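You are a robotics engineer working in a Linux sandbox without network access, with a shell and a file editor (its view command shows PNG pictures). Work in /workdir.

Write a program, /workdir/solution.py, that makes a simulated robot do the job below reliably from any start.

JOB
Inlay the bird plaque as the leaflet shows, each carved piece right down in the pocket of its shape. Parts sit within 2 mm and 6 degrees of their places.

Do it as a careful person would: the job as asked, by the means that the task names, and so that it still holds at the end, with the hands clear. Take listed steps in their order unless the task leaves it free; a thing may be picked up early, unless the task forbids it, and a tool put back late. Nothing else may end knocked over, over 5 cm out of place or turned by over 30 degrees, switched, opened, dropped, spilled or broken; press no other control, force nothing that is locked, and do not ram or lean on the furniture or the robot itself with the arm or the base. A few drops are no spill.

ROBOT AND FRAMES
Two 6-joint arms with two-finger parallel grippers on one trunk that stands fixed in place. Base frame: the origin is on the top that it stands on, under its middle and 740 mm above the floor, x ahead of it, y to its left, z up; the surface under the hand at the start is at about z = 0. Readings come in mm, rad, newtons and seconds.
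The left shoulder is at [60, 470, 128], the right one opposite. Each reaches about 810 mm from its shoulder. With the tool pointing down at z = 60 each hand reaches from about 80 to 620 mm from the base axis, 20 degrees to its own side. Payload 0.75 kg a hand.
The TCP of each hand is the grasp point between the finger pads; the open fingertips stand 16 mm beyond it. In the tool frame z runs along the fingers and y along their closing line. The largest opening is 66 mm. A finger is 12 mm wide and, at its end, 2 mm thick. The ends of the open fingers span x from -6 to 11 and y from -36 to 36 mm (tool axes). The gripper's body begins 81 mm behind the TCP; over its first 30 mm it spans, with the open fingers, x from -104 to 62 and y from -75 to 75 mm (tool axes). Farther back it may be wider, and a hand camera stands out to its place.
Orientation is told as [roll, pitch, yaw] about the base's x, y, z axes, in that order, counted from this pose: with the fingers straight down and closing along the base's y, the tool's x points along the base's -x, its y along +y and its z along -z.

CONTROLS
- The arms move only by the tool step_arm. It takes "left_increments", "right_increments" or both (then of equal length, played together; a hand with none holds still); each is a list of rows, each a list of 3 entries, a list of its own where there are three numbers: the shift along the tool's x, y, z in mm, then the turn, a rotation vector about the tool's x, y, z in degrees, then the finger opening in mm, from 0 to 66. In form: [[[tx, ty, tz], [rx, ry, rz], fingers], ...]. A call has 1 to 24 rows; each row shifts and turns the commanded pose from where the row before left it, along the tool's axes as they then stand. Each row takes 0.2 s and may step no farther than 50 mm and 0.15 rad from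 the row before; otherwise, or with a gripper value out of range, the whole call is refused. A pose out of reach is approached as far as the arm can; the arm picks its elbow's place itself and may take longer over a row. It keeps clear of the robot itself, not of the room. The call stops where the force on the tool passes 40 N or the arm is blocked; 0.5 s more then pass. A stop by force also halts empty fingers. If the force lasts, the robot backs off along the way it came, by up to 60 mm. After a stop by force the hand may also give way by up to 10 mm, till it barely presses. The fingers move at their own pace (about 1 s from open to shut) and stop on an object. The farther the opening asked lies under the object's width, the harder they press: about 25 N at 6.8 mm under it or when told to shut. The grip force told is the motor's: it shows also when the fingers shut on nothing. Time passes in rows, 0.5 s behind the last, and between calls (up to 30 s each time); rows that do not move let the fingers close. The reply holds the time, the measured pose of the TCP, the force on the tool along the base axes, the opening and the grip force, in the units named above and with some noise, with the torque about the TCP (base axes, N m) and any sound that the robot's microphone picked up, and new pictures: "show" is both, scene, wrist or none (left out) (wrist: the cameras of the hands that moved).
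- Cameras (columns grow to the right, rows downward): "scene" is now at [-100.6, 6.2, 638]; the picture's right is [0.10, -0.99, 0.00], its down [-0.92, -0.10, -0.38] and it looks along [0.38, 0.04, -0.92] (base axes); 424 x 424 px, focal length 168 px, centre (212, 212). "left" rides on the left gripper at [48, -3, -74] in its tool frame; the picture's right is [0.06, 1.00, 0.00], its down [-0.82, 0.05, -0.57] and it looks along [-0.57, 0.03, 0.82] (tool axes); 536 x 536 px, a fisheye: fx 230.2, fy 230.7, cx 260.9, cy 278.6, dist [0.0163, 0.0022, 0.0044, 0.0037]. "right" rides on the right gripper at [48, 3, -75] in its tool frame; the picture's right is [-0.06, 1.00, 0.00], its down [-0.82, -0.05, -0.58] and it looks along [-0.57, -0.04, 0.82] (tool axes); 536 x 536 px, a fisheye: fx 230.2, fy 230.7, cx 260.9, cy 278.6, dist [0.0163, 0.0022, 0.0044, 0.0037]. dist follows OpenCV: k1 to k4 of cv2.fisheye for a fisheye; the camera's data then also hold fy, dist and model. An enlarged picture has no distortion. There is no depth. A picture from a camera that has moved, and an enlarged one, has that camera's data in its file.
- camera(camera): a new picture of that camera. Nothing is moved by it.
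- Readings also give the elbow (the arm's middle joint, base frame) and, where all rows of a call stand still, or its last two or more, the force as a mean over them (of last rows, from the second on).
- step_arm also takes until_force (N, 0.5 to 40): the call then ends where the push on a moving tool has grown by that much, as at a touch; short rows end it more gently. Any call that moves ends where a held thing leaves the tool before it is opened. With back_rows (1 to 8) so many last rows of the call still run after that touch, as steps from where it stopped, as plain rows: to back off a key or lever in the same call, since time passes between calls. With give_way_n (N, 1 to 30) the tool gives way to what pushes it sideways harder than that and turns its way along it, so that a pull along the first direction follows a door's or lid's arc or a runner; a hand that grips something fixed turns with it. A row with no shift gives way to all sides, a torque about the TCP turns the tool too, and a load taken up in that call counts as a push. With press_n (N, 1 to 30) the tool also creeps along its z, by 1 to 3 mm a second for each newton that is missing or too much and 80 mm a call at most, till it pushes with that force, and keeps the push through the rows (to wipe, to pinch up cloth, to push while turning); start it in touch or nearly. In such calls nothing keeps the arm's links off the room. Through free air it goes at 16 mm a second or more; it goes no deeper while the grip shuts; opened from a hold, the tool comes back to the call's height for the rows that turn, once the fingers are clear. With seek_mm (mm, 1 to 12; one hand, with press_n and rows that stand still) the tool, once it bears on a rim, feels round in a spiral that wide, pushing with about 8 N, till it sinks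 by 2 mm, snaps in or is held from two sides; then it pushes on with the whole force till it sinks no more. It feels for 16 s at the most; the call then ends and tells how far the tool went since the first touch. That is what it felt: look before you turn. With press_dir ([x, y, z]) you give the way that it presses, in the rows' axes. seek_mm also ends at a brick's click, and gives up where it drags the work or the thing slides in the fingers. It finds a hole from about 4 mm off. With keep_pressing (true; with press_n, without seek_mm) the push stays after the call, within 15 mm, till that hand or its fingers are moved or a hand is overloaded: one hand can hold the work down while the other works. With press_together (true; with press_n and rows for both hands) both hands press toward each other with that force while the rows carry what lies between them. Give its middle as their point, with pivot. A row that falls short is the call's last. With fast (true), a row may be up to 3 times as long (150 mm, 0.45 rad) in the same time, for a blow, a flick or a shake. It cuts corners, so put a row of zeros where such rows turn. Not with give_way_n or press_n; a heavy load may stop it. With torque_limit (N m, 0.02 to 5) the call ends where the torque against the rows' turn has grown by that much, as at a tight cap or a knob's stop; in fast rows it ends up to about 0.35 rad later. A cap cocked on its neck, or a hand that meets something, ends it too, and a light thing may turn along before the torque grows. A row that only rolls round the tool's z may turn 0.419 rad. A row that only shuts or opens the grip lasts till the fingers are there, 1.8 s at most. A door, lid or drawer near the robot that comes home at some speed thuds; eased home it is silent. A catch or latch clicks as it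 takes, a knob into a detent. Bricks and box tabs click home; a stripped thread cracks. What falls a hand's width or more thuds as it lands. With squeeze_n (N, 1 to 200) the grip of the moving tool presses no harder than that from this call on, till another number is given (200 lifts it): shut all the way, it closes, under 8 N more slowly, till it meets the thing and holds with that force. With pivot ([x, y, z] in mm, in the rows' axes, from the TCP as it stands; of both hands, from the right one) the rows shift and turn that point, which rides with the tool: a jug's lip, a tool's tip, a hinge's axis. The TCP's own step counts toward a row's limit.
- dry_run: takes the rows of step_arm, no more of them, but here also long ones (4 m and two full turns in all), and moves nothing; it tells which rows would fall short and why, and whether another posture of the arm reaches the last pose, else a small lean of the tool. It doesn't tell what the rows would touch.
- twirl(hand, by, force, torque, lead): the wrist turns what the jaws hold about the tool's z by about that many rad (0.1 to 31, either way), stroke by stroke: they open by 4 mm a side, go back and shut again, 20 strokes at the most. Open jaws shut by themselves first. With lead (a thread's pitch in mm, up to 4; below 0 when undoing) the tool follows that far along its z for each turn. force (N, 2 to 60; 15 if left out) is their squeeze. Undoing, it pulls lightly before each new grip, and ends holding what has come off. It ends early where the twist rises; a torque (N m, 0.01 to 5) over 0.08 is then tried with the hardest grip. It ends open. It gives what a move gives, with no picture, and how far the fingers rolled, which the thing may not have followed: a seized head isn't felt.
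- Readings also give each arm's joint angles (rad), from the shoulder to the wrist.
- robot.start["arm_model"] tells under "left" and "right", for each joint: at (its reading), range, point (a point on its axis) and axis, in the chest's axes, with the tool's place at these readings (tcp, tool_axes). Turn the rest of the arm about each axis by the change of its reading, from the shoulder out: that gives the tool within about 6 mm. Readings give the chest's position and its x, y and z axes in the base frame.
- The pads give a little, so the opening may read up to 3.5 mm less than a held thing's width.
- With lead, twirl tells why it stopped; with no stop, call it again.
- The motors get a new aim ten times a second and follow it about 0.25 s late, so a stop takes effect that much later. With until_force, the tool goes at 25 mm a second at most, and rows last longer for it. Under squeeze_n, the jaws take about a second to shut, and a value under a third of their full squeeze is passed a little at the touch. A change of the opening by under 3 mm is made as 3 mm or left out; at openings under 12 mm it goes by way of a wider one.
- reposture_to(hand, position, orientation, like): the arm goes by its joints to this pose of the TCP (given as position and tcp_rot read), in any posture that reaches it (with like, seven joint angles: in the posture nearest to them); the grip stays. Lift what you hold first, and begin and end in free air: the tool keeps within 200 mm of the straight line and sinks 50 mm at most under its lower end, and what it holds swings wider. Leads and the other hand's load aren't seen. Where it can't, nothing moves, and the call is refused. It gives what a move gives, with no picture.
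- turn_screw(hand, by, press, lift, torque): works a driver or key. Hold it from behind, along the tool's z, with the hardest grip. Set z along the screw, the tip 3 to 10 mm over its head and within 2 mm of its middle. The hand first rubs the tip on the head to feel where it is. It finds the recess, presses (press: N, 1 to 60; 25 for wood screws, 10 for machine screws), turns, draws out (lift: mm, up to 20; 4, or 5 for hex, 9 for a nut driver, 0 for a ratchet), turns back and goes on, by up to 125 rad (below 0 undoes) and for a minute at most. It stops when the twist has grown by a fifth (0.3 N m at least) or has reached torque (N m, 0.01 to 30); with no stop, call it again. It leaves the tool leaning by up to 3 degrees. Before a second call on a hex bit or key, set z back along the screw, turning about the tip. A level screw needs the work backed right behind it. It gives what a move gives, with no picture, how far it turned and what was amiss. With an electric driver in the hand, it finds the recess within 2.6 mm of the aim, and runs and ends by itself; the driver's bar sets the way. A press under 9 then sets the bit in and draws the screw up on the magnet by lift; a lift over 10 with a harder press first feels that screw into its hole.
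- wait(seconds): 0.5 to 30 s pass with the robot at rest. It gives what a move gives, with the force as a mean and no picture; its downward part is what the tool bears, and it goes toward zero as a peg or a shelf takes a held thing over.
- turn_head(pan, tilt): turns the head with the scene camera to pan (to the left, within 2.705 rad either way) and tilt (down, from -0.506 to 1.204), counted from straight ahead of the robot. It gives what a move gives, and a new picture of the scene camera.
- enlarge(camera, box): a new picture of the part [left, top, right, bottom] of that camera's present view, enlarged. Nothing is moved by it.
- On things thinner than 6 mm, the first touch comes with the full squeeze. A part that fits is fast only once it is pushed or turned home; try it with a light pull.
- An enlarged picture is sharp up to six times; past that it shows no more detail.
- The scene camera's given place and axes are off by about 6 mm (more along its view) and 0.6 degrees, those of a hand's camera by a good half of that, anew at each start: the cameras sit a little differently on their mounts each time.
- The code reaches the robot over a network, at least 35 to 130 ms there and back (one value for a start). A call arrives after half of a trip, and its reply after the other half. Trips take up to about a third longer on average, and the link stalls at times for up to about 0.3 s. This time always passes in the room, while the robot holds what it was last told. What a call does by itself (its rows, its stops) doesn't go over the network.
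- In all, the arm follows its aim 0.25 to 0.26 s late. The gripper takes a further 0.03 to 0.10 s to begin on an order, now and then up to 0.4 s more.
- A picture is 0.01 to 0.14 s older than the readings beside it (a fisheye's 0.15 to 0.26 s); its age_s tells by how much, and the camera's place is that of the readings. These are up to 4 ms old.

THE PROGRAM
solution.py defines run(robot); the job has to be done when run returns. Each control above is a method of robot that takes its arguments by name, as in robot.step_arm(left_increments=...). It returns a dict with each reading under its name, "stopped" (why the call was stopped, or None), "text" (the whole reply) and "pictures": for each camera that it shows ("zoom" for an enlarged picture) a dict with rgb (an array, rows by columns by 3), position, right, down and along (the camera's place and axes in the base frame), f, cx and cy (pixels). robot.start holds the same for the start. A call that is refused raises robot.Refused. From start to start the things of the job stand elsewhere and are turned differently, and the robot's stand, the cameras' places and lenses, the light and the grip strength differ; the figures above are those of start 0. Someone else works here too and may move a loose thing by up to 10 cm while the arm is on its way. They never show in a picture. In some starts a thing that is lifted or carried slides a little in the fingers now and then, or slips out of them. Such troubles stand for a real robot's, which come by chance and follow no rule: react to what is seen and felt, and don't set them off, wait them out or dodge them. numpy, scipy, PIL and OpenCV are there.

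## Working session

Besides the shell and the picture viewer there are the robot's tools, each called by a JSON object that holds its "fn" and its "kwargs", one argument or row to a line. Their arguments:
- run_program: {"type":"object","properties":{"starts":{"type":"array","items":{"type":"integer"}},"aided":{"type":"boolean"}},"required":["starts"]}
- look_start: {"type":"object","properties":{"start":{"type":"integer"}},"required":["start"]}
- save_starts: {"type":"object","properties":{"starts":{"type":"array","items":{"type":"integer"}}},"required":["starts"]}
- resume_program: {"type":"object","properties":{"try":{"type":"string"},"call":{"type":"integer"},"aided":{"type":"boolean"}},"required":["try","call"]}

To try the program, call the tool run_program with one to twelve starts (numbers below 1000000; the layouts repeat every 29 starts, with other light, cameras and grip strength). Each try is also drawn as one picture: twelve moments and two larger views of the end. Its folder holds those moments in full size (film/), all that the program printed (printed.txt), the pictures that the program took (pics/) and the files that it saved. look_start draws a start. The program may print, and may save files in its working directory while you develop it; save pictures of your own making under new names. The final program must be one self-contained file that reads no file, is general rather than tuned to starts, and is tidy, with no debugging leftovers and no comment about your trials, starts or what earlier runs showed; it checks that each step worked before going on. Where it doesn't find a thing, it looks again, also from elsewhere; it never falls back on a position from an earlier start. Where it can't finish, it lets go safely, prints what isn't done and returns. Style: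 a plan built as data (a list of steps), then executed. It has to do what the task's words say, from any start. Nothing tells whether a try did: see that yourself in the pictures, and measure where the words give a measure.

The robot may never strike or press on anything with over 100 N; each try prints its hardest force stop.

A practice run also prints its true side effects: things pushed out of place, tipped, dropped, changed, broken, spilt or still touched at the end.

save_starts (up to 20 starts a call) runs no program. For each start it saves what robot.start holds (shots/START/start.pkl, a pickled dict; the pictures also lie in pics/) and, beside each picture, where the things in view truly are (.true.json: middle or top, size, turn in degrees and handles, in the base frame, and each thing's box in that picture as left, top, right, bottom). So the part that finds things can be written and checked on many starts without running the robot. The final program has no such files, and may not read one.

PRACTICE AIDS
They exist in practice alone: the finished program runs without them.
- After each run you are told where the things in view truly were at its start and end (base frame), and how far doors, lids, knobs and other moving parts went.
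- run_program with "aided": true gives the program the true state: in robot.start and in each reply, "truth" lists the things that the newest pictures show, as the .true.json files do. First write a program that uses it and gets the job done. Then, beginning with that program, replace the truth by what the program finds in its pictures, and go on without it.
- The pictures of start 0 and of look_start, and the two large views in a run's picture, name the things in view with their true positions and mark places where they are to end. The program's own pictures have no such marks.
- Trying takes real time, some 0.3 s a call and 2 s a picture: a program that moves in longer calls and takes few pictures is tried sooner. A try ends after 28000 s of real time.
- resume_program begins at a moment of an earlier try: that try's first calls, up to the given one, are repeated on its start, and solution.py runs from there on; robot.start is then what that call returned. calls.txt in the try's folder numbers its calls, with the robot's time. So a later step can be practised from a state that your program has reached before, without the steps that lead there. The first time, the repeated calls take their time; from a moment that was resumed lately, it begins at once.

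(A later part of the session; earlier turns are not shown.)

```bash
cd /workdir && cat src/a_geometry.py src/c_vision.py src/d_arms.py
```

```text
"""Inlays the bird plaque: twelve carved pieces, each right down in the pocket of its shape.

The scene camera finds the plaque and the pieces by their known outlines. A hand takes a piece,
measures with its own camera how the piece sits in the fingers and where the pocket is, lowers it
in line and checks that it is seated. The plan is the list PLAN at the end of the file.
"""
import contextlib
import functools
import itertools
from collections import Counter
from dataclasses import dataclass

import cv2
import numpy as np
from numpy.lib.stride_tricks import sliding_window_view
from scipy.ndimage import map_coordinates, maximum_filter
from scipy.optimize import least_squares
from scipy.spatial import ConvexHull
from scipy.spatial.transform import Rotation

# ----------------------------------------------------------------------------- geometry
# Lengths are in mm and angles in rad. A pose is a 4 x 4 matrix.

inv = np.linalg.inv
norm = np.linalg.norm
DEG = np.pi / 180


def pose(shift=(0, 0, 0), turn=(0, 0, 0)):
    """The pose with this origin and this rotation vector."""
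    matrix = np.eye(4)
    matrix[:3, :3] = cv2.Rodrigues(np.array(turn, float))[0]
    matrix[:3, 3] = shift
    return matrix


def flat_pose(x, y, z, yaw):
    return pose((x, y, z), (0, 0, yaw))


def turn_of(matrix):
    return Rotation.from_matrix(matrix[:3, :3]).as_rotvec()


def yaw_of(matrix):
    return np.arctan2(matrix[1, 0] - matrix[0, 1], matrix[0, 0] + matrix[1, 1])


def tilt_of(matrix):
    return np.arccos(np.clip(matrix[2, 2], -1, 1))


def carry(matrix, points):
    return np.asarray(points, float) @ matrix[:3, :3].T + matrix[:3, 3]


def raised(matrix, height):
    return pose((0, 0, height)) @ matrix


def between(start, end, share):
    return pose(share * (end[:3, 3] - start[:3, 3])) @ start @ pose(turn=share * turn_of(inv(start) @ end))


def apart(first, second, radius=30):
    """How far a thing of this radius moves from one pose to the other."""
    return np.hypot(norm(first[:3, 3] - second[:3, 3]), radius * norm(turn_of(inv(first) @ second)))


def wrap(angle):
    return (angle + np.pi) % (2 * np.pi) - np.pi


def unit(vectors):
    return vectors / (norm(vectors, axis=-1, keepdims=True) + 1e-12)


def at_height(points, z):
    return np.column_stack([points, np.broadcast_to(z, len(points))])


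def inward_normals(polygon):
    sides = unit(np.roll(polygon, -1, 0) - polygon)
    return np.column_stack([-sides[:, 1], sides[:, 0]])


def inset(polygon, margin):
    """An anticlockwise polygon with every side moved inward by the margin."""
    after = inward_normals(polygon)
    before = np.roll(after, 1, 0)
    return polygon + margin * (after + before) / (1 + (after * before).sum(1))[:, None]


def convex(points):
    """The anticlockwise polygon round these points, as seen from above."""
    return points[ConvexHull(points[:, :2].round(6)).vertices, :2]


def depth_inside(polygon, points):
    """How far each point lies inside the polygon (below zero: outside)."""
    sides = np.roll(polygon, -1, 0) - polygon
    offsets = points[:, None, :2] - polygon
    share = np.clip((offsets * sides).sum(2) / (sides ** 2).sum(1), 0, 1)
    distance = norm(offsets - share[..., None] * sides, axis=2).min(1)
    spans = (offsets[..., 1] >= 0) != (offsets[..., 1] >= sides[:, 1])
    left = (sides[:, 0] * offsets[..., 1] - sides[:, 1] * offsets[..., 0] > 0) == (sides[:, 1] > 0)
    return np.where((spans & left).sum(1) % 2 == 1, distance, -distance)


def along_sides(polygon, spacing, trim=0.6):
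    """Points spread along a polygon's sides, clear of the corners, and the side of each."""
    points, sides = [], []
    for index, (start, end) in enumerate(zip(polygon, np.roll(polygon, -1, 0))):
        length = norm(end - start)
        count = max(1, round((length - 2 * trim) / spacing))
        reach = trim + (np.arange(count) + 0.5) / count * (length - 2 * trim)
        points.append(start + np.outer(reach / length, end - start))
        sides += [index] * count
    return np.vstack(points), np.array(sides)


# ----------------------------------------------------------------------------- seeing

CHROMA = (2.5, 1.5, 1.0)
CONVINCING = 0.82


class View:
    """A picture with its camera: a pinhole, or a fisheye when it has distortion terms."""

    def __init__(self, picture):
        self.rgb = picture["rgb"]
        self.size = self.rgb.shape[0]
        left, _, right = np.linalg.svd(np.column_stack([picture[k] for k in ("right", "down", "along")]))
        self.pose = pose(picture["position"])
        self.pose[:3, :3] = left @ right
        self.focal = np.array([picture["f"], picture.get("fy", picture["f"])], float)
        self.centre = np.array([picture["cx"], picture["cy"]]) - 0.5
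        self.dist = picture.get("dist")

    def _stretch(self, angle):
        return 1 + angle ** 2 * np.polyval(self.dist[::-1], angle ** 2)

    def project(self, points):
        """Pixels of points given in the camera's frame."""
        if self.dist is None:
            return points[..., :2] / np.maximum(points[..., 2:], 1e-3) * self.focal + self.centre
        spread = np.hypot(points[..., 0], points[..., 1]) + 1e-9
        angle = np.arctan2(spread, points[..., 2])
        return points[..., :2] * (angle * self._stretch(angle) / spread)[..., None] * self.focal + self.centre

    def normals(self, edges):
        """Unit steps in the picture to the left of the edges."""
        tangents = unit(self.project(edges.points + 0.05 * edges.directions) - self.project(edges.points))
        return tangents[:, ::-1] * (1, -1)

    def box(self, point, half):
        """The square of pixels that takes in this many mm round a point in the camera's frame."""
        depth = point[2] if self.dist is None else norm(point)
        reach = int(np.clip(half * self.focal[0] / depth, self.size / 12 + 1, self.size / 3))
        column, row = np.clip(self.project(point), reach, self.size - reach).astype(int).tolist()
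        return [column - reach, row - reach, column + reach, row + reach]

    def shows(self, pixels, margin=3):
        inside = ((pixels > margin) & (pixels < self.size - 1 - margin)).all(-1)
        if self.dist is not None:
            inside &= norm(pixels - self.centre, axis=-1) < 0.49 * self.size - margin
        return inside

    def smooth(self):
        return cv2.GaussianBlur(self.rgb.astype(np.float32), (0, 0), 0.6 if self.dist is not None else 0.9)

    def sample(self, pixels):
        return np.stack([map_coordinates(self.smooth[..., k], [pixels[..., 1], pixels[..., 0]],
                                         order=1, mode="nearest") for k in range(3)], -1)


@dataclass
class Fit:
    """A model's pose in the camera's frame, and how well the picture bears it out."""
    pose: np.ndarray
    support: float
    count: int


def measure_edges(view, edges, reach):
    """Looks across each edge (camera frame) for a step in the picture, up to reach pixels away.

    Gives their normals in the picture, the pixels of the best steps and the weight that each deserves.
    """
    pixels = view.project(edges.points)
    normals = view.normals(edges)
    tangents = normals[:, ::-1] * (-1, 1)
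    step = 0.5 if reach < 8 else 1.0
    offsets = np.arange(-reach - step, reach + 1.5 * step, step)
    lines = pixels[:, None] + offsets[:, None] * normals[:, None]
    colours = sum(view.sample(lines + side * tangents[:, None]) for side in (-1, 0, 1)) / 3
    slope = np.gradient(colours, step, axis=1)
    level = colours.mean(1) + 25
    signed = (slope * (edges.rise * level.mean(1, keepdims=True) / level)[:, None]).sum(2)
    strength = np.where(edges.rise.any(1)[:, None], signed, norm(slope, axis=2))
    before, here, after = strength[:, :-2], strength[:, 1:-1], strength[:, 2:]
    contrast = here / (colours[:, 1:-1].mean(2) + 25)
    merit = np.where((here >= before) & (here > after), np.sqrt(np.maximum(contrast, 0)), 0)
    best = (merit * np.exp(-0.7 * (offsets[1:-1] / reach) ** 2)).argmax(1)
    before, here, after, merit = (a[np.arange(len(best)), best] for a in (before, here, after, merit))
    shift = offsets[1:-1][best] + step * 0.5 * (before - after) / np.minimum(before - 2 * here + after, -1e-6)
    weights = np.clip((merit ** 2 - 0.015) / 0.035, 0, 1)
    return normals, pixels + np.clip(shift, -reach - 1, reach + 1)[:, None] * normals, weights


def shown_edges(view, model, frame, hidden):
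    """The model's edges (camera frame) that are in view, and the share of a vote that each point has."""
    edges = model.edges(inv(frame)[:3, 3]).moved(frame)
    edges = edges[view.shows(view.project(edges.points)) & (edges.points[:, 2] > 5)]
    if hidden is not None:
        edges = edges[~hidden(edges.points)]
    if len(edges) < 12:
        return edges[:0], np.zeros(0)
    gaps = norm(np.diff(view.project(edges.points), axis=0), axis=1)
    return edges, np.clip(np.minimum(np.append(gaps, gaps[-1]), np.append(gaps[0], gaps)) / 3, 0, 1)


def judge(view, model, frame, hidden=None):
    """How many of the model's edges are the clearest ones near their places in the view."""
    edges, votes = shown_edges(view, model, frame, hidden)
    if not len(edges):
        return Fit(frame, 0.0, 0)
    _, targets, weights = measure_edges(view, edges, 4.0)
    agreeing = votes[(norm(targets - view.project(edges.points), axis=1) < 1.1) & (weights > 0.15)].sum()
    return Fit(frame, agreeing / votes.sum(), int(agreeing))


def fit_edges(view, model, start, reaches, trust, hidden=None):
    """Moves a model from its start pose (camera frame) until its edges lie on those in the view.

    reaches: how far to search in each round, in mm at the model.
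    trust: how far the start may be off, in shift and in turn, or for each of the model's six axes.
    hidden: tells which points (camera frame) something else covers.
    """
    stiffness = np.diag(1 / np.square(np.repeat(trust, 6 // len(trust))))
    noise = 0.375 if view.dist is not None else 0.675
    centre = pose(model.middle)
    current = start @ centre
    for reach in reaches:
        edges, votes = shown_edges(view, model, current @ inv(centre), hidden)
        if not len(edges):
            break
        pixels = max(reach * view.focal[0] / norm(current[:3, 3]), 2.0)
        normals, targets, weights = measure_edges(view, edges, pixels)
        points = carry(inv(current), edges.points)
        for softness in (0.6, 0.4, 0.25, 0.2):
            placed = carry(current, points)
            here = view.project(placed)
            errors = ((here - targets) * normals).sum(1)
            slide = np.column_stack([((view.project(placed + 0.01 * axis) - here) * normals).sum(1) / 0.01
                                     for axis in current[:3, :3].T])
            jacobian = np.hstack([slide, np.cross(points, slide)])
            scale = max(softness * pixels, noise)
            weight = votes * weights / (1 + (errors / scale) ** 2) ** 2 / (3 * scale ** 2)
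            away = inv(start @ centre) @ current
            hessian = stiffness + jacobian.T @ (jacobian * weight[:, None])
            gradient = stiffness @ np.concatenate([away[:3, 3], turn_of(away)]) + jacobian.T @ (weight * errors)
            change = -np.linalg.solve(hessian, gradient)
            current = current @ pose(change[:3], change[3:])
    return judge(view, model, current @ inv(centre), hidden)


def best_fit(view, model, starts, reaches, trust, hidden=None, enough=1.0):
    """The best of the fits from these starts (base frame). It ends at one with enough support."""
    best = None
    for start in starts:
        fit = fit_edges(view, model, inv(view.pose) @ start, reaches, trust, hidden)
        if best is None or fit.support > best.support + 0.01:
            best = fit
        if best.support > enough:
            break
    return best


def improve(view, model, fit, reaches, trust, hidden):
    """A fit that does not convince is tried again from all round it."""
    if fit.support > CONVINCING:
        return fit
    steps = [pose(sign * reaches[0] * axis) for axis in np.eye(3) for sign in (1, -1)]
    steps += [pose(model.middle, step[:3, 3] / model.radius) @ pose(-model.middle) for step in steps]
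    other = best_fit(view, model, [view.pose @ fit.pose @ step for step in steps], reaches, trust, hidden, CONVINCING)
    return other if other.support > fit.support + 0.03 else fit


class Overhead:
    """A square of a level plane as a view shows it, redrawn as seen from straight above."""

    def __init__(self, view, centre, half, cell, hidden=None):
        self.eye, self.cell = view.pose[:3, 3], cell
        count = 2 * int(half / cell) + 1
        self.corner = np.array(centre, float) - cell * (count // 2) * np.array([1, 1, 0])
        cells = np.stack(np.meshgrid(np.arange(count), np.arange(count)), -1).reshape(-1, 2)
        points = carry(inv(view.pose), self.place(cells))
        pixels = view.project(points)
        seen = view.shows(pixels) & (points[:, 2] > 0)
        if hidden is not None:
            seen &= ~hidden(points)
        self.seen = seen.reshape(count, count)
        blur = 0.4 * cell * view.focal[0] / norm(self.eye - centre)
        picture = cv2.GaussianBlur(view.rgb.astype(np.float32), (0, 0), max(blur, 0.3))
        picture = cv2.remap(picture, pixels.reshape(count, count, 2).astype(np.float32), None, cv2.INTER_LINEAR)
        red, green, blue = np.log(5 + picture).transpose(2, 0, 1)
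        self.colour = np.dstack([red - green, blue - green, green])

    def place(self, cells):
        return self.corner + at_height(np.atleast_2d(cells) * self.cell, 0)

    def ridges(self):
        """For each of eight directions, how clear an edge runs that way at each cell."""
        weighted = self.colour * np.float32(CHROMA)
        along_x, along_y = (cv2.Sobel(weighted, -1, *order) / 8 for order in ((1, 0), (0, 1)))
        inner = cv2.erode(self.seen.astype(np.uint8), np.ones((3, 3), np.uint8)) > 0
        maps = []
        for angle in np.arange(8) * np.pi / 8:
            across = norm(along_y * np.cos(angle) - along_x * np.sin(angle), axis=2)
            along = norm(along_x * np.cos(angle) + along_y * np.sin(angle), axis=2)
            clear = np.maximum(across - along, 0)
            clear = clear / (clear + 0.04)
            clear[~inner] = clear[inner].mean() if inner.any() else 0
            maps.append(cv2.GaussianBlur(clear.astype(np.float32), (0, 0), 0.9))
        return np.array(maps)

    def silhouette(self, model, frame, margin=0.0):
        """The cells that a piece at this pose covers, with a margin round it."""
        outline = convex(sight_at(carry(frame, model.hull), self.eye, self.corner[2]))
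        cells = np.round((outline - self.corner[:2]) / self.cell).astype(np.int32)
        cover = cv2.fillConvexPoly(np.zeros(self.seen.shape, np.uint8), cells, 1)
        return cv2.dilate(cover, np.ones((2 * round(margin / self.cell) + 1,) * 2, np.uint8)) > 0

    def likeness(self, tint):
        """From 0 to 1: how near each cell's hue is to this one. Most of the square has to show wood."""
        hue = self.colour[..., :2]
        wood = np.median(hue[self.seen], 0) if self.seen.any() else 0
        return self.seen * np.exp(-(norm(hue - wood - tint, axis=2) / (0.45 * norm(tint) + 0.02)) ** 2)

    def spots(self, likeness, radius, count):
        """The middles of the clearest patches of about this size."""
        blurred = cv2.GaussianBlur(likeness, (0, 0), 0.4 * radius / self.cell)
        peaks = np.argwhere((blurred == maximum_filter(blurred, int(radius / self.cell) | 1)) & (blurred > 0.15))
        return self.place(peaks[np.argsort(-blurred[tuple(peaks.T)])[:count], ::-1])

    def overlap(self, likeness, model, frame):
        """From 0 to 1: how well a piece at this pose fills a patch without the patch going on round it."""
        within, wider = self.silhouette(model, frame), self.silhouette(model, frame, 6)
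        return likeness[within].sum() / (1 + within.sum() + likeness[wider & ~within].sum())

    def match(self, model, centre, span, yaws, scales=(1,)):
        """The model's best upright pose at each yaw near the centre, best first, as (score, pose)."""
        reach = int(span / self.cell)
        pad = reach + int(1.5 * model.radius / self.cell) + 20
        windows = sliding_window_view(np.pad(self.ridges, ((0, 0), (pad, pad), (pad, pad))),
                                      (2 * reach + 1, 2 * reach + 1), (1, 2))
        middle = np.round((centre[:2] - self.corner[:2]) / self.cell)
        top = self.place(middle)[0]
        results = []
        for yaw in yaws:
            frame = flat_pose(*top[:2], top[2] - model.height, yaw)
            edges = model.edges(carry(inv(frame), self.eye)).moved(frame)
            edges = edges[::max(1, len(edges) // 150)]
            flat = sight_at(edges.points, self.eye, top[2]) - top
            heading = sight_at(edges.points + edges.directions, self.eye, top[2]) - top - flat
            way = np.round(np.arctan2(heading[:, 1], heading[:, 0]) * 8 / np.pi).astype(int) % 8
            best = (-1,)
            for scale in scales:
                cells = np.round(middle + scale * flat[:, :2] / self.cell).astype(int) + pad - reach
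                cells = np.clip(cells, 0, windows.shape[1] - 1)
                scores = windows[way, cells[:, 1], cells[:, 0]].mean(0)
                if scores.max() > best[0]:
                    shift = np.array(np.unravel_index(scores.argmax(), scores.shape))[::-1] - reach
                    best = scores.max(), self.eye + (self.place(middle + shift)[0] - self.eye) / scale
            results.append((best[0], flat_pose(*best[1][:2], best[1][2] - model.height, yaw)))
        return sorted(results, key=lambda result: -result[0])


def distinct(matches, count):
    """The poses of the best matches whose yaws differ clearly."""
    kept = []
    for score, frame in matches:
        if score >= 0.75 * matches[0][0] and all(abs(wrap(yaw_of(frame) - yaw_of(k))) > 25 * DEG for k in kept):
            kept.append(frame)
    return kept[:count]


# ----------------------------------------------------------------------------- the arms

SIDES = {"left": 1, "right": -1}
TOOL_DOWN = pose(turn=(0, np.pi, 0))
SHOULDER = np.array([60.0, 470.0, 128.0])
UPPER_ARM, FOREARM, WRIST = 305.94, 300.0, 200.0
REACH = 598.0
WIDEST = 66.0
# How far each joint's aim has to lead, at the least, before friction lets the joint follow.
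SLACK = np.array([0.0035, 0.010, 0.008, 0.002, 0.0025, 0.005])
USUAL_OFFSETS = np.array([0.015, 0.01, 0.01, 0.04, 0.04, 0.04, 10, 10])


def shoulder_of(side):
    return SHOULDER * (1, SIDES[side], 1)


def joints_of(side, tool):
    """Heading, lean of the upper arm, bend of the elbow, and the wrist's roll, pitch and twist."""
    wrist = tool[:3, 3] - WRIST * tool[:3, 2] - shoulder_of(side)
    span = min(norm(wrist), UPPER_ARM + FOREARM)
    heading = np.arctan2(wrist[1], wrist[0])
    rise = np.arctan2(norm(wrist[:2]), wrist[2])
    upper = rise - np.arccos(np.clip((UPPER_ARM ** 2 + span ** 2 - FOREARM ** 2) / (2 * UPPER_ARM * span), -1, 1))
    fore = rise + np.arccos(np.clip((FOREARM ** 2 + span ** 2 - UPPER_ARM ** 2) / (2 * FOREARM * span), -1, 1))
    hand = (pose(turn=(0, -fore, 0)) @ pose(turn=(0, 0, -heading)) @ tool)[:3, :3]
    return np.array([heading, upper, fore - upper, np.arctan2(hand[1, 2], hand[0, 2]),
                     np.arccos(np.clip(hand[2, 2], -1, 1)), np.arctan2(hand[2, 1], -hand[2, 0])])


def tool_of(side, joints):
    heading, upper, bend, roll, pitch, twist = joints
    return (pose(shoulder_of(side), (0, 0, heading)) @ pose(turn=(0, upper, 0))
            @ pose((0, 0, UPPER_ARM), (0, bend, 0)) @ pose((0, 0, FOREARM), (0, 0, roll))
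            @ pose(turn=(0, pitch, 0)) @ pose((0, 0, WRIST), (0, 0, twist)))


def within_reach(side, tool):
    """The pose, drawn level toward the shoulder as far as the arm would otherwise fall short."""
    wrist = tool[:3, 3] - WRIST * tool[:3, 2] - shoulder_of(side)
    excess = norm(wrist[:2]) - np.sqrt(max(REACH ** 2 - wrist[2] ** 2, 0))
    return pose(-max(excess, 0) * unit(wrist * (1, 1, 0))) @ tool


def corrected(side, reading, offsets):
    """Where the tool is at this reading, given the offsets of six joints and of the shoulder's x and y."""
    return pose((*offsets[6:], 0)) @ tool_of(side, joints_of(side, reading) + offsets[:6])


def reading_for(side, tool, offsets):
    """The reading at which the tool is at this pose, or as near to it as the arm reaches."""
    joints = joints_of(side, within_reach(side, pose((*-offsets[6:], 0)) @ tool))
    return within_reach(side, tool_of(side, joints - offsets[:6]))


def glide(start, end, stride):
    """Poses along a straight line, the start left out, that are small enough steps for a row."""
    turn = turn_of(inv(start) @ end)
    count = max(1, int(np.ceil(max(norm(end[:3, 3] - start[:3, 3]) / stride, norm(turn) / 0.12))))
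    return [between(start, end, step / count) for step in range(1, count + 1)]


def swing(side, start, end, stride):
    """Poses from start to end that follow the joints, but neither sag nor bulge upward or forward."""
    first, last = joints_of(side, start), joints_of(side, end)
    poses = [start]
    for share in np.linspace(0, 1, 13)[1:]:
        tool = tool_of(side, first + share * (last - first))
        tool[0, 3] = min(tool[0, 3], max(start[0, 3], end[0, 3], 350))
        tool[2, 3] = np.clip(tool[2, 3], min(start[2, 3], end[2, 3]), start[2, 3] + share * (end[2, 3] - start[2, 3]))
        poses.append(tool)
    lengths = np.cumsum([0] + [max(norm(a[:3, 3] - b[:3, 3]) / stride, norm(turn_of(inv(a) @ b)) / 0.12)
                               for a, b in zip(poses, poses[1:])])
    count = max(1, int(np.ceil(lengths[-1])))
    path = []
    for place in np.interp(np.arange(1, count + 1) / count * lengths[-1], lengths, np.arange(13)):
        index = min(int(place), 11)
        path.append(between(poses[index], poses[index + 1], place - index))
    return path


class Hand:
    """One arm: what it was last told, what it reads, and its camera.

    tool and aim are the reading and the command, both corrected by the arm's offsets.
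    """

    def __init__(self, robot, side):
        self.robot, self.side = robot, side
        self.offsets, self.lead = np.zeros(8), np.zeros(6)
        self.note(robot.start)
        self.command, self.opening = self.reading, WIDEST
        self.lens = View(robot.start["pictures"][side])
        self.camera = self.told_camera = inv(self.reading) @ self.lens.pose
        self.held = None
        self.parked = False
        self.knocks = 0

    @property
    def tool(self):
        return corrected(self.side, self.reading, self.offsets)

    @property
    def aim(self):
        return corrected(self.side, self.command, self.offsets)

    @property
    def eye(self):
        return (self.tool @ self.camera)[:3, 3]

    def note(self, reply):
        self.reply = reply #dbg
        self.reading = pose(reply[self.side + "_position"])
        self.reading[:3, :3] = (Rotation.from_euler("xyz", reply[self.side + "_tcp_rot"]).as_matrix()
                                @ TOOL_DOWN[:3, :3])
        self.width = reply[self.side + "_gripper_width"]

    def play(self, aims, opening=None):
        """Leads the tool through these poses, one to a row. Tells whether nothing stopped it."""
        if opening is not None:
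            self.opening = float(np.clip(opening, 0, WIDEST))
        self.parked = False
        lead = joints_of(self.side, self.command) - joints_of(self.side, self.reading) - self.lead
        commands = [reading_for(self.side, aim, self.offsets) for aim in aims]
        for first in range(0, len(commands), 24):
            path = [self.command] + commands[first:first + 24]
            steps = [inv(start) @ end for start, end in zip(path, path[1:])]
            rows = [[step[:3, 3].tolist(), (turn_of(step) / DEG).tolist(), self.opening] for step in steps]
            reply = self.robot.step_arm(**{self.side + "_increments": rows})
            self.note(reply)
            self.command = path[-1]
            if reply["stopped"] or "out of reach" in reply["text"]:
                print(f"The {self.side} hand fell short: {reply['stopped'] or 'out of reach'}.")
                self.knocks += any(word in (reply["stopped"] or "") for word in ("force", "blocked"))
                self.command, self.lead = self.reading, np.zeros(6)
                return False
            if norm(self.command[:3, 3] - self.reading[:3, 3]) > 35:
                print("STOP lag", self.side, np.round((self.aim - self.tool)[:3, 3])) #dbg
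                return False
        self.lead = np.clip(joints_of(self.side, self.command) - joints_of(self.side, self.reading) - lead,
                            -SLACK, SLACK)
        return True

    def travel(self, goal, height, opening=None):
        """Rises to the height, swings over the goal and comes down to it."""
        up, over = (raised(tool, max(0, height - tool[2, 3])) for tool in (self.aim, goal))
        path = glide(self.aim, up, 20) + swing(self.side, up, over, 35) + glide(over, goal, 20)
        return self.play(path + [goal], opening)

    def shift(self, height, opening=None):
        """Moves straight up by this much, or down."""
        goal = raised(self.aim, height)
        return self.play(glide(self.aim, goal, 10) + [goal], opening)

    def park(self):
        """Goes up and aside, out of the scene camera's view and the other hand's way. Tells whether it did."""
        sign = SIDES[self.side]
        goal = flat_pose(340, 330 * sign, 270, -0.4 * sign) @ TOOL_DOWN
        self.shift(max(0, 70 - self.tool[2, 3]))
        self.parked = any(self.travel(goal, height, WIDEST) for height in (100, 0, 200))
        return self.parked

    def nudge(self, goal, opening=None):
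        """One correction of the reading toward the goal, with each joint's slack taken up."""
        need = joints_of(self.side, goal) - joints_of(self.side, self.tool)
        slack = (np.sign(need) * SLACK - self.lead) * np.clip(np.abs(need) / 0.001 - 0.5, 0, 1)
        aim = tool_of(self.side, joints_of(self.side, self.aim) + 0.85 * need + slack)
        return self.play(glide(self.aim, aim, 8) + [aim], opening)

    def settle(self, goal, tolerance, tries=5, opening=None):
        """Brings the reading to the goal. Tells whether nothing stopped the arm or held it up."""
        for _ in range(tries):
            if not self.nudge(goal, opening) or self.aim[2, 3] < self.tool[2, 3] - 23:
                return False
            if apart(self.tool, goal) < tolerance:
                break
        return True

    def look(self, point=None, half=None):
        """A picture from this hand: the whole of it, or a square round a point in the base frame.

        The view's pose is the camera's as the fingertips have shown it to sit on the hand.
        """
        if point is None:
            picture = self.robot.camera(camera=self.side)["pictures"][self.side]
        else:
            box = self.lens.box(carry(inv(self.tool @ self.camera), point), half)
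            picture = self.robot.enlarge(camera=self.side, box=box)["pictures"]["zoom"]
        view = View(picture)
        view.pose = self.tool @ self.camera
        return view

    def covers(self, points):
        """Which points (camera frame) lie behind the fingers."""
        return Fingers(self.width).hides(carry(self.camera, points), self.camera[:3, 3])

    def calibrate_arm(self, sightings, frame):
        """Finds the offsets by which sightings, as (reading, pose in the tool's frame), show a thing at this pose."""
        def errors(offsets):
            offs = [inv(corrected(self.side, reading, offsets)) @ frame @ inv(seen) for reading, seen in sightings]
            return np.concatenate([np.append(off[:3, 3], turn_of(off) / (0.4 * DEG)) for off in offs]
                                  + [offsets / USUAL_OFFSETS])

        self.offsets = least_squares(errors, self.offsets, x_scale=USUAL_OFFSETS, loss="soft_l1").x
        print("offsets", self.side, (self.offsets[:6] / DEG).round(1), self.offsets[6:].round(1), errors(self.offsets)[:-8].round(1).tolist()) #dbg

    def calibrate_camera(self):
        """Finds how the camera sits on the hand from where it sees the fingertips. Tells whether it did."""
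        fingers = Fingers(self.width)
        view = self.look(carry(self.tool, (3, 0, 10)), 50)
        edges = fingers.edges(None).moved(inv(self.told_camera))
        outward = 4 * view.normals(edges) * np.sign(edges.rise[:, 1:2])
        shifts = np.array(list(itertools.product(range(-9, 10), range(-9, 10), np.arange(-15, 16, 2.5))))
        pixels = np.round(view.project(edges.points + shifts[:, None])[None] + [[outward], [-outward]]).astype(int)
        pixels = np.clip(pixels, 0, view.size - 1)
        beside, within = np.log(view.smooth[..., 0] + 10)[pixels[..., 1], pixels[..., 0]]
        best = shifts[np.clip(beside - within, 0, 0.4).mean(1).argmax()]
        fit = fit_edges(view, fingers, pose(best) @ inv(self.told_camera), (2, 1, 0.6), (3, 0.004))
        print("calibrate", self.side, round(fit.support, 2), np.round((inv(fit.pose) - self.told_camera)[:3, 3], 1)) #dbg
        if fit.support > 0.6:
            self.camera = inv(fit.pose)
        return fit.support > 0.6
```

```bash
cd /workdir && cat src/e_table.py src/f_planning.py
```

```text
# ----------------------------------------------------------------------------- what lies on the table

SURVEY_TILES = ((280, 290), (310, 20), (290, -260))
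FAINT, SURE = 0.05, 0.2
UPRIGHT = (5, 5, 5, 0.01, 0.01, 0.2)
LEANING = (5, 5, 5, 0.06, 0.06, 0.2)


@dataclass(eq=False)
class Loose:
    """A piece that lies about: the way it rests and its pose in the base frame.

    merit tells how sure the sighting is; it is 1 once a hand has seen the piece from close by.
    """
    model: Piece
    frame: np.ndarray
    merit: float = 1.0

    @property
    def kind(self):
        return self.model.kind


def yaws_of(model, step):
    return [0.0] if model.round else np.arange(0, 360, step) * DEG


def turns_of(model):
    """The turns that leave a piece as it was."""
    return [flat_pose(0, 0, 0, step * 15 * DEG) for step in range(24 if model.round else 1)]


def nearest_rest(kind, frame):
    """The way of lying flat that comes nearest to a piece's own pose, and the pose that goes with it."""
    model, turn = max(itertools.product((model for model in RESTS[kind] if not model.leaning), turns_of(PIECES[kind])),
                      key=lambda option: option[0].rest[2, :3] @ (frame @ option[1])[2, :3])
    return model, frame @ turn @ inv(model.rest)


def levelled(frame, model, steepest=np.pi):
    """The level pose that leaves the model's middle where it is. If its faces plainly lean, it keeps that much lean."""
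    lean = abs(np.arcsin(frame[2, 1])) if model.on_side else tilt_of(frame)
    share = min(1, steepest / tilt_of(frame)) if lean > 12 * DEG and not PIECES[model.kind].round else 0
    centred = frame @ pose(model.middle)
    return between(flat_pose(*centred[:3, 3], yaw_of(frame)), centred, share) @ pose(-model.middle)


def slid(frame, eye, model, z):
    """The pose moved along the line of sight until the model's foot is at this height."""
    top = sight_at(carry(frame, [(0, 0, model.height)]), eye, z + model.height)[0]
    return flat_pose(*top[:2], z, yaw_of(frame))


def footprint(frame, model):
    return carry(frame, at_height(model.outline, 0))[:, :2]


class Table:
    """The plaque, the trays and the loose pieces as they were last seen.

    mistaken lists sightings that a hand went for in vain, and blocked the poses that it could not come down to.
    """

    def __init__(self, robot):
        self.robot = robot
        self.lens = View(robot.start["pictures"]["scene"])
        self.plaque = Plaque()
        self.frame = None
        self.trays, self.loose = [], []
        self.mistaken, self.blocked = [], []

    def look(self, point, half):
        box = self.lens.box(carry(inv(self.lens.pose), point), half)
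        return View(self.robot.enlarge(camera="scene", box=box)["pictures"]["zoom"])

    def survey(self, recheck):
        """Looks the table over with the scene camera; to recheck is to look at the inlaid pieces too."""
        views = [self.look((*tile, 20), 245) for tile in SURVEY_TILES]
        self.trays = [self.find_tray(views[index], SURVEY_TILES[index]) for index in (0, 2)]
        self.frame, self.loose = None, []
        self.find_plaque(views[1], SURVEY_TILES[1], UPRIGHT)
        if recheck and self.frame is not None:
            self.check_inlaid()
        self.find_pieces(list(zip(views, SURVEY_TILES)), UPRIGHT)

    def missing(self):
        """How many pieces of each kind the empty pockets need beyond those known to lie about."""
        needed = Counter(kind_of(pocket) for pocket in POCKETS if pocket not in self.plaque.filled)
        return needed - Counter(piece.kind for piece in self.loose)

    def lookalikes(self, kind):
        """The pose and the model of every known piece of this kind's colour."""
        return [(frame, model) for frame, model in self.pieces() if TINTS[model.kind] == TINTS[kind]]

    def is_new(self, piece):
        middle = carry(piece.frame, [piece.model.middle])
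        return all(depth_inside(footprint(frame, model), middle)[0] < -3 for frame, model in self.lookalikes(piece.kind))

    def misses(self, kind, frame):
        """How often a hand has gone for such a piece at this place in vain."""
        return sum(miss.kind == kind and apart(miss.frame, frame, 0) < 15 for miss in self.mistaken)

    def admit(self, sightings):
        """Takes the surest sightings that do not overlap, as many as there are pieces missing."""
        for piece in sorted(sightings, key=lambda piece: -piece.merit):
            if piece.merit > FAINT and self.missing()[piece.kind] and self.is_new(piece):
                self.loose.append(piece)
        print("survey", None if self.frame is None else (self.frame[:2, 3].round(), round(yaw_of(self.frame) / DEG)), [t[:2, 3].round() for t in self.trays], [(p.kind, RESTS[p.kind].index(p.model), p.frame[:3, 3].round().tolist(), round(float(p.merit), 2)) for p in self.loose], self.missing()) #dbg

    def find_plaque(self, view, tile, trust, hidden=None):
        centre = np.array([*tile, PLAQUE_HEIGHT])
        overhead = Overhead(view, centre, 300, 3, hidden)
        matches = overhead.match(self.plaque, centre, 180, np.arange(0, 360, 3) * DEG)
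        fit = best_fit(view, self.plaque, distinct(matches, 4), (6, 3, 1.5), trust, hidden)
        note("survey", view, self.plaque, fit, hidden) #dbg
        if fit.support > 0.55:
            self.frame = slid(view.pose @ fit.pose, view.pose[:3, 3], self.plaque, 0)

    def check_inlaid(self):
        """Marks as doubtful the pockets whose pieces no longer show where they were left."""
        view = self.look(carry(self.frame, Plaque.middle), 150)
        fit = best_fit(view, self.plaque, [self.frame], (6, 3, 1.5, 1), UPRIGHT)
        note("inlaid", view, self.plaque, fit) #dbg
        for pocket, frame in self.plaque.inlaid.items():
            shown = judge(view, PIECES[kind_of(pocket)], fit.pose @ frame, self.plaque.cover(pocket, fit.pose))
            print("  inlaid", pocket, round(shown.support, 2), shown.count) #dbg
            if shown.support < 0.6:
                self.plaque.doubtful.add(pocket)

    @staticmethod
    def find_tray(view, tile):
        centre = np.array([*tile, Tray.height])
        return Overhead(view, centre, 300, 3).match(Tray(), centre, 150, np.arange(-30, 31, 2) * DEG)[0][1]

    def find_pieces(self, tiles, trust, hidden=None):
        """Finds the missing pieces in these (view, tile) pairs: first those that plainly stand upright."""
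        planes = [(view, Overhead(view, (*tile, 23), 240, 1.25, hidden)) for view, tile in tiles]
        standing = list(self.sightings(planes, trust, hidden, upright=True))
        self.admit([piece for piece in standing if piece.merit > SURE])
        self.admit(standing + list(self.sightings(planes, trust, hidden, upright=False)))

    def sightings(self, planes, trust, hidden, upright):
        """Whatever has the colour and the shape of a missing piece, upright or toppled."""
        for kind, (view, overhead) in itertools.product(self.missing(), planes):
            likeness = overhead.likeness(TINTS[kind])
            for frame, model in self.lookalikes(kind):
                likeness[overhead.silhouette(model, frame, 1)] = 0
            spots = overhead.spots(likeness, PIECES[kind].radius, 12)
            models = [model for model in RESTS[kind] if model.upright == upright]
            for spot, model in itertools.product(spots[spots[:, 0] < LEAFLET_FOOT + 18], models):
                matches = overhead.match(model, spot, 0.5 * model.radius + 3, yaws_of(model, 10))
                fit = best_fit(view, model, distinct(matches, 2), (3, 1.5), LEANING if model.leaning else trust, hidden)
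                overlap = overhead.overlap(likeness, model, view.pose @ fit.pose)
                if fit.support > 0.4 and overlap > 0.3:
                    frame = self.grounded(view.pose @ fit.pose, view.pose[:3, 3], model)
                    print('   cand', kind, frame[:3, 3].round(), '%.2f %.2f %.2f' % (fit.support, matches[0][0], overlap), RESTS[kind].index(model)) #dbg
                    yield Loose(model, frame, fit.support ** 2 * matches[0][0] * overlap / 2 ** self.misses(kind, frame))

    def grounds(self):
        """What a piece can lie on, the highest first, as (outline, height)."""
        grounds = [(footprint(tray, Tray), TRAY_FLOOR) for tray in self.trays]
        if self.frame is not None:
            grounds.append((footprint(self.frame, Plaque), PLAQUE_HEIGHT))
            grounds += [(footprint(self.frame @ frame, PIECES[kind_of(pocket)]),
                         frame[2, 3] + PIECES[kind_of(pocket)].height) for pocket, frame in self.plaque.inlaid.items()]
        return sorted(grounds, key=lambda ground: -ground[1])

    def grounded(self, frame, eye, model):
        """A piece's pose, slid along the line of sight onto the highest ground where it may yet be found."""
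        places = [slid(frame, eye, model, z) for _, z in self.grounds() + [(None, 0.0)]]
        return min(places, key=lambda place: (round(abs(self.ground(place[:3, 3]) - place[2, 3])),
                                              self.misses(model.kind, place)))

    def ground(self, point):
        """The height of whatever is under a point."""
        return next((z for outline, z in self.grounds() if depth_inside(outline, point[None, :2])[0] > 0), 0.0)

    def rested(self, frame, eye, model, but):
        """A piece on its side shows its distance badly: its pose, slid along the line of sight onto bare ground."""
        middle = carry(frame, model.middle)
        ground = self.ground(middle)
        shift = sight_at(middle[None], eye, ground + model.middle[2])[0] - middle
        rim = along_sides(footprint(pose(shift) @ frame, model), 3)[0]
        bare = self.room(at_height(rim, ground + 1), but).min() > 0
        return pose(shift) @ frame if model.on_side and bare and norm(shift) < 20 else frame

    def on_plaque(self, frame, margin=0):
        return depth_inside(footprint(self.frame, Plaque), frame[None, :2, 3])[0] > -margin

    def is_hollow(self, frame):
        """Whether a piece at this pose would be deeper in the plaque than a pocket is."""
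        return self.on_plaque(frame, -8) and frame[2, 3] < PLAQUE_HEIGHT - POCKET_DEPTH - 3.5

    def is_inlaid(self, piece):
        return any(kind_of(pocket) == piece.kind and apart(self.frame @ frame, piece.frame, 0) < 13
                   for pocket, frame in self.plaque.inlaid.items())

    def pieces(self, but=None, doubtful=True):
        """The pose and the model of every piece, loose or in a pocket."""
        sunk = {} if self.frame is None else self.plaque.filled if doubtful else self.plaque.inlaid
        return ([(self.frame @ frame, PIECES[kind_of(pocket)]) for pocket, frame in sunk.items()]
                + [(piece.frame, piece.model) for piece in self.loose if piece is not but])

    def room(self, points, but=None):
        """How far each point (base frame) is from whatever reaches up to its height."""
        room = np.full(len(points), 200.0)
        for frame, model in [(self.frame, self.plaque)] + self.pieces(but, doubtful=False):
            low = points[:, 2] < frame[2, 3] + model.height - 0.3
            if low.any():
                room[low] = np.minimum(room[low], -depth_inside(footprint(frame, model), points[low]))
        for tray in self.trays:
            to_rim = np.abs(depth_inside(footprint(tray, Tray), points) - 2.5) - 3
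            room = np.where(points[:, 2] < Tray.height + 1, np.minimum(room, to_rim), room)
        return room


# ----------------------------------------------------------------------------- choosing hands and grips

TIP_HEIGHT = 7.0
TRAVEL_HEIGHT = 100.0
PICK_GAP, RELEASE_GAP = 16.0, 9.0
ROLL = 52 * DEG
LAST_RESORT = 40.0
HAND_CAMERA = (48, 0, -74)
HAND_CORNERS = np.array(list(itertools.product((-104, 62), (-75, 75), (-81, -111))) + [(68, 0, -62)], float)
# Balls that enclose the hand (x, y, z and radius), and the radii of the robot's post and of an arm's base.
HAND_BALLS = np.array([(0, 39, 10, 38), (0, -39, 10, 38), (0, 75, -85, 22), (0, -75, -85, 22), (-88, 0, -100, 28),
                       (0, 0, -130, 66), (0, 0, -WRIST, 48)], float)
POST, ARM_BASE = 28.0, 86.0


@dataclass(eq=False)
class Grip:
    """A way to hold a piece: the tool's pose in the piece's frame, and the width between the pads."""
    tool: np.ndarray
    width: float
    cost: float
    failures: int = 0


def pinches(outline):
    """Where two pads can close on an outline, as (firmness, heading, middle, width), the firmest first.

    The firmness is above zero where the pads meet it squarely and have room to spare.
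    """
    rim = along_sides(outline, 0.25, 0)[0]
    found = []
    for heading in np.arange(0, 180, 2) * DEG:
        axes = pose(turn=(0, 0, heading))[:2, :2]
        along, across = (rim @ axes).T
        for offset in range(-10, 11, 2):
            under = np.abs(along - offset) < 5.5
            if not under.any():
                continue
            high, low = across[under].max(), across[under].min()
            first, second = along[under & (across > high - 0.35)], along[under & (across < low + 0.35)]
            overlap = min(first.max(), second.max()) - max(first.min(), second.min())
            firmness = (overlap if high - low < WIDEST - 14 else min(overlap, 2)) - 2 - 0.3 * abs(offset)
            if high - low < WIDEST - 8:
                found.append((firmness, heading, axes @ (offset, (high + low) / 2), high - low))
    kept = []
    for pinch in sorted(found, key=lambda pinch: -pinch[0]):
        if all(abs(np.sin(pinch[1] - other[1])) > 0.3 for other in kept):
            kept.append(pinch)
    return kept


@functools.cache
def grips_of(model):
    """Each pinch, both ways round, with the hand upright or leaning about its closing line.

    A piece on its side is best taken by its faces, and an upturned one where it is narrow.
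    Pinches other than the firmest are a last resort.
    """
    grips = []
    pad = pose((0, 0, 4) - Fingers.TIP)
    for rank, (firmness, heading, middle, width) in enumerate(pinches(model.outline)[:1 if model.round else None]):
        cost = 6 * abs(np.sin(heading)) if model.on_side else 0.1 * width * (not model.upright) - 0.15 * firmness
        cost += LAST_RESORT * (rank > 2 or firmness <= 0)
        for turn, lean in itertools.product((0, np.pi), np.arange(-30, 31, 10) * DEG):
            z = max(TIP_HEIGHT + 5 * abs(np.sin(lean)), model.middle[2] - 8) + 4 * np.cos(lean)
            tool = flat_pose(*middle, z, heading + turn) @ TOOL_DOWN @ pose(turn=(0, lean, 0)) @ pad
            grips.append(Grip(tool, width, cost + (lean / ((20 if model.upright else 12) * DEG)) ** 2))
    return grips


def strain(side, tool, spare=1.0, headroom=22.0):
    """How awkward it is for an arm to come down to this pose; infinite where it must not.

    spare is the share of the usual margin that is kept for later corrections,
    and headroom how far the gripper's body has to stay above the fingertips.
    """
    corners = carry(tool, HAND_CORNERS)
    leaflet = (LEAFLET_FOOT + 0.35 * corners[:, 2] - corners[:, 0]).min()
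    balls = carry(tool, HAND_BALLS[:, :3])[:, :2] * (1, SIDES[side])
    to_robot = np.minimum(norm(np.maximum(balls, 0), axis=1) - POST, norm(balls - SHOULDER[:2], axis=1) - ARM_BASE)
    to_robot = (to_robot - HAND_BALLS[:, 3]).min()
    if (min(leaflet, to_robot + 3) < 8 * spare or np.abs(corners[:, 1]).max() > 535 - 15 * spare
            or corners[:, 2].min() < carry(tool, Fingers.TIP)[2] + headroom + 7 * spare):
        return np.inf
    cost = np.exp(-leaflet / 15) + 4 * np.exp(-to_robot / 10)
    for stop, share in ((tool, spare), (raised(tool, max(25, TRAVEL_HEIGHT - tool[2, 3])), 0.3 * spare)):
        span = norm(stop[:3, 3] - WRIST * stop[:3, 2] - shoulder_of(side))
        heading, upper, _, roll, pitch, twist = joints_of(side, stop)
        elbow_out = SIDES[side] * UPPER_ARM * np.sin(upper) * np.sin(heading)
        if (span > REACH - 12 * share or upper < 0.05 * share - 0.25 or elbow_out > 30 - 10 * share
                or abs(roll) > 1.2 or not 0.3 < pitch < 2.17 - 0.1 * share or abs(twist) > 3.0 - 0.2 * share):
            return np.inf
        cost += np.exp((span - 586) / 20) + np.exp((elbow_out - 15) / 10) + 0.04 * twist ** 2 + 0.3 * roll ** 2
    return cost


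def crowding(table, tool, width, gap, but=None):
    """A cost for fingers that would come near other things."""
    spots = [(x, side * (width / 2 + out), 15) for x in (-3.5, 3.4, 10.3) for side in (1, -1)
             for out in (2, gap / 2 + 1, gap / 2 + 6)]
    return 0.25 * max(0.0, 5 - table.room(carry(tool, spots), but).min()) ** 2


def best_stop(table, side, model, frame, grip, gap, but=None, spare=1.0):
    """The least cost of holding a piece at this pose with this grip, and the piece's pose for it."""
    options = [(np.inf, frame)]
    for turn in turns_of(model):
        tool = frame @ turn @ grip.tool
        cost = strain(side, tool, spare)
        if cost < np.inf:
            options.append((cost + crowding(table, tool, grip.width, gap, but), frame @ turn))
    return min(options, key=lambda option: option[0])


def best_entry(table, side, model, goal, grip, but=None, spare=1.0):
    """The same over a pocket. There the camera has to see a round piece's wall, to tell whether it leans."""
    cost, frame = best_stop(table, side, model, goal, grip, RELEASE_GAP, but, spare)
    return cost + 12 * (model.round and norm(carry(grip.tool, HAND_CAMERA)[:2]) < 20), frame


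def choose_grip(table, piece, goal, detour):
    """The hand and grip that take a loose piece and, unless the detour is cheaper, bring it to the goal.

    Gives the cost, the side, the grip and the piece's pose to take it at. For a piece that leans
    further than the hand can, that is a less steep one: the closing fingers then right it.
    """
    options, tilt = [(np.inf, None, None, None)], tilt_of(piece.frame)
    leans = [tilt] + [lean * DEG for lean in (30, 20, 10, 0) if lean * DEG < tilt - 5 * DEG]
    for side, grip, lean in itertools.product(SIDES, grips_of(piece.model), leans):
        cost, frame = best_stop(table, side, piece.model, levelled(piece.frame, piece.model, lean), grip, PICK_GAP, piece)
        if cost < np.inf:
            tool, onward = frame @ grip.tool, detour
            if piece.model.upright:
                onward = min(detour, best_entry(table, side, piece.model, goal, grip, piece)[0])
            blocks = sum(apart(tool, other, 0) < 18 and abs(tool[:3, 1] @ other[:3, 1]) > 0.96 for other in table.blocked)
            cost += grip.cost + 2 * grip.failures + 25 * blocks + (tilt - lean) / (2 * DEG)
            options.append((cost + onward, side, grip, frame))
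    return min(options, key=lambda option: option[0])


def choose_relay(table, side, held, goal):
    """Free places on the table where this hand can stand the held piece for a better grip, the best first."""
    model, grip = held.model, held.grip
    spots = np.array(list(itertools.product(range(80, 221, 20), range(-160, 161, 20), [1.0])))
    room = table.room(spots) - model.radius
    stretch = np.max([norm(spots[:, :2] - shoulder_of(other)[:2], axis=1) for other in SIDES], 0)
    spots = spots[np.argsort(np.exp(-room / 12) * 12 + np.exp((stretch - 560) / 20) + np.exp((110 - spots[:, 0]) / 20))]
    onward = [(other, next_grip, next_grip.cost + best_entry(table, other, model, goal, next_grip)[0])
              for other, next_grip in itertools.product(SIDES, grips_of(model))]
    onward = sorted((option for option in onward if option[2] < np.inf), key=lambda option: option[2])[:8]
    options = []
    for count, spot in enumerate(spots):
        for yaw in yaws_of(model, 15):
            cost, frame = best_stop(table, side, model, flat_pose(*spot[:2], 0, yaw), grip, RELEASE_GAP)
            if cost < np.inf:
                later = [rest + best_stop(table, other, model, frame, next_grip, PICK_GAP)[0]
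                         for other, next_grip, rest in onward]
                options.append((cost + min(later + [30]), frame))
        if any(cost < 3 + count for cost, _ in options):
            break
    return [frame for _, frame in sorted(options, key=lambda option: option[0])]


def choose_tumble(table, side, held):
    """Where to tip the held, toppled piece: from its side onto its base, or from upside down onto a side.

    Gives the piece's pose as it touches down on its edge, or None. It is to fall the way that the hand leans.
    """
    model, grip = held.model, held.grip
    closing = np.arctan2(-grip.tool[0, 1], grip.tool[1, 1])
    rolls = []
    for yaw in [0] if model.on_side else [closing, closing + np.pi]:
        ahead, _, up = (pose(turn=(0, 0, -yaw)) @ grip.tool)[:3, 2]
        rolls.append(pose(turn=(ROLL, 0, 0)) @ pose(turn=(0, np.arctan2(ahead, -up), 0)) @ pose(turn=(0, 0, -yaw)))
    tips = [(x, sign * (grip.width / 2 + 2), Fingers.TIP[2]) for x in (-1.6, 8.5) for sign in (1, -1)]
    lowest = np.vstack([model.hull, carry(grip.tool, tips)])
    flanks = [(x, y, z) for x in range(-104, 63, 15) for y in (75, 0, -75) for z in (-81, -110)]
    spots = np.array(list(itertools.product(range(90, 421, 30), range(-120, 361, 30)))) * (1, SIDES[side])
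    spots = at_height(spots, [table.ground(spot) for spot in spots])
    spots = spots[spots[:, 2] < PLAQUE_HEIGHT]
    cramp = 12 * np.exp((model.radius + 15 - table.room(spots + (0, 0, 1))) / 12)
    cramp += np.exp((110 - spots[:, 0]) / 20) + np.exp((280 - norm(spots - shoulder_of(side), axis=1)) / 15)
    cramp += [strain(side, pose(spot + (0, 0, 25)) @ TOOL_DOWN, 3.0) for spot in spots]
    least, best = 60, None
    for index, roll, yaw in itertools.product(np.argsort(cramp), rolls, np.arange(0, 360, 15) * DEG):
        if cramp[index] + 1 > least:
            break
        frame = flat_pose(*spots[index], yaw) @ roll
        frame = raised(frame, spots[index, 2] - carry(frame, lowest)[:, 2].min())
        tool = frame @ grip.tool
        cost = cramp[index] + strain(side, tool, headroom=-30) + np.exp(-carry(tool, (0, 0, -WRIST))[0] / 40)
        if cost < least:
            body = carry(tool, flanks) - (0, 0, 8)
            cost += 20 * np.exp(-table.room(np.vstack([body, body - 30 * tool[:3, 2] * (1, 1, 0)])).min() / 8)
            cost += 0.3 * strain(side, pose(-40 * unit(tool[:3, 2] * (1, 1, 0))) @ tool, headroom=-30)
            if cost < least and body[:, 2].min() > 0:
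                least, best = cost, frame
    print("  tumble cost", round(least, 1)) #dbg
    return best
```

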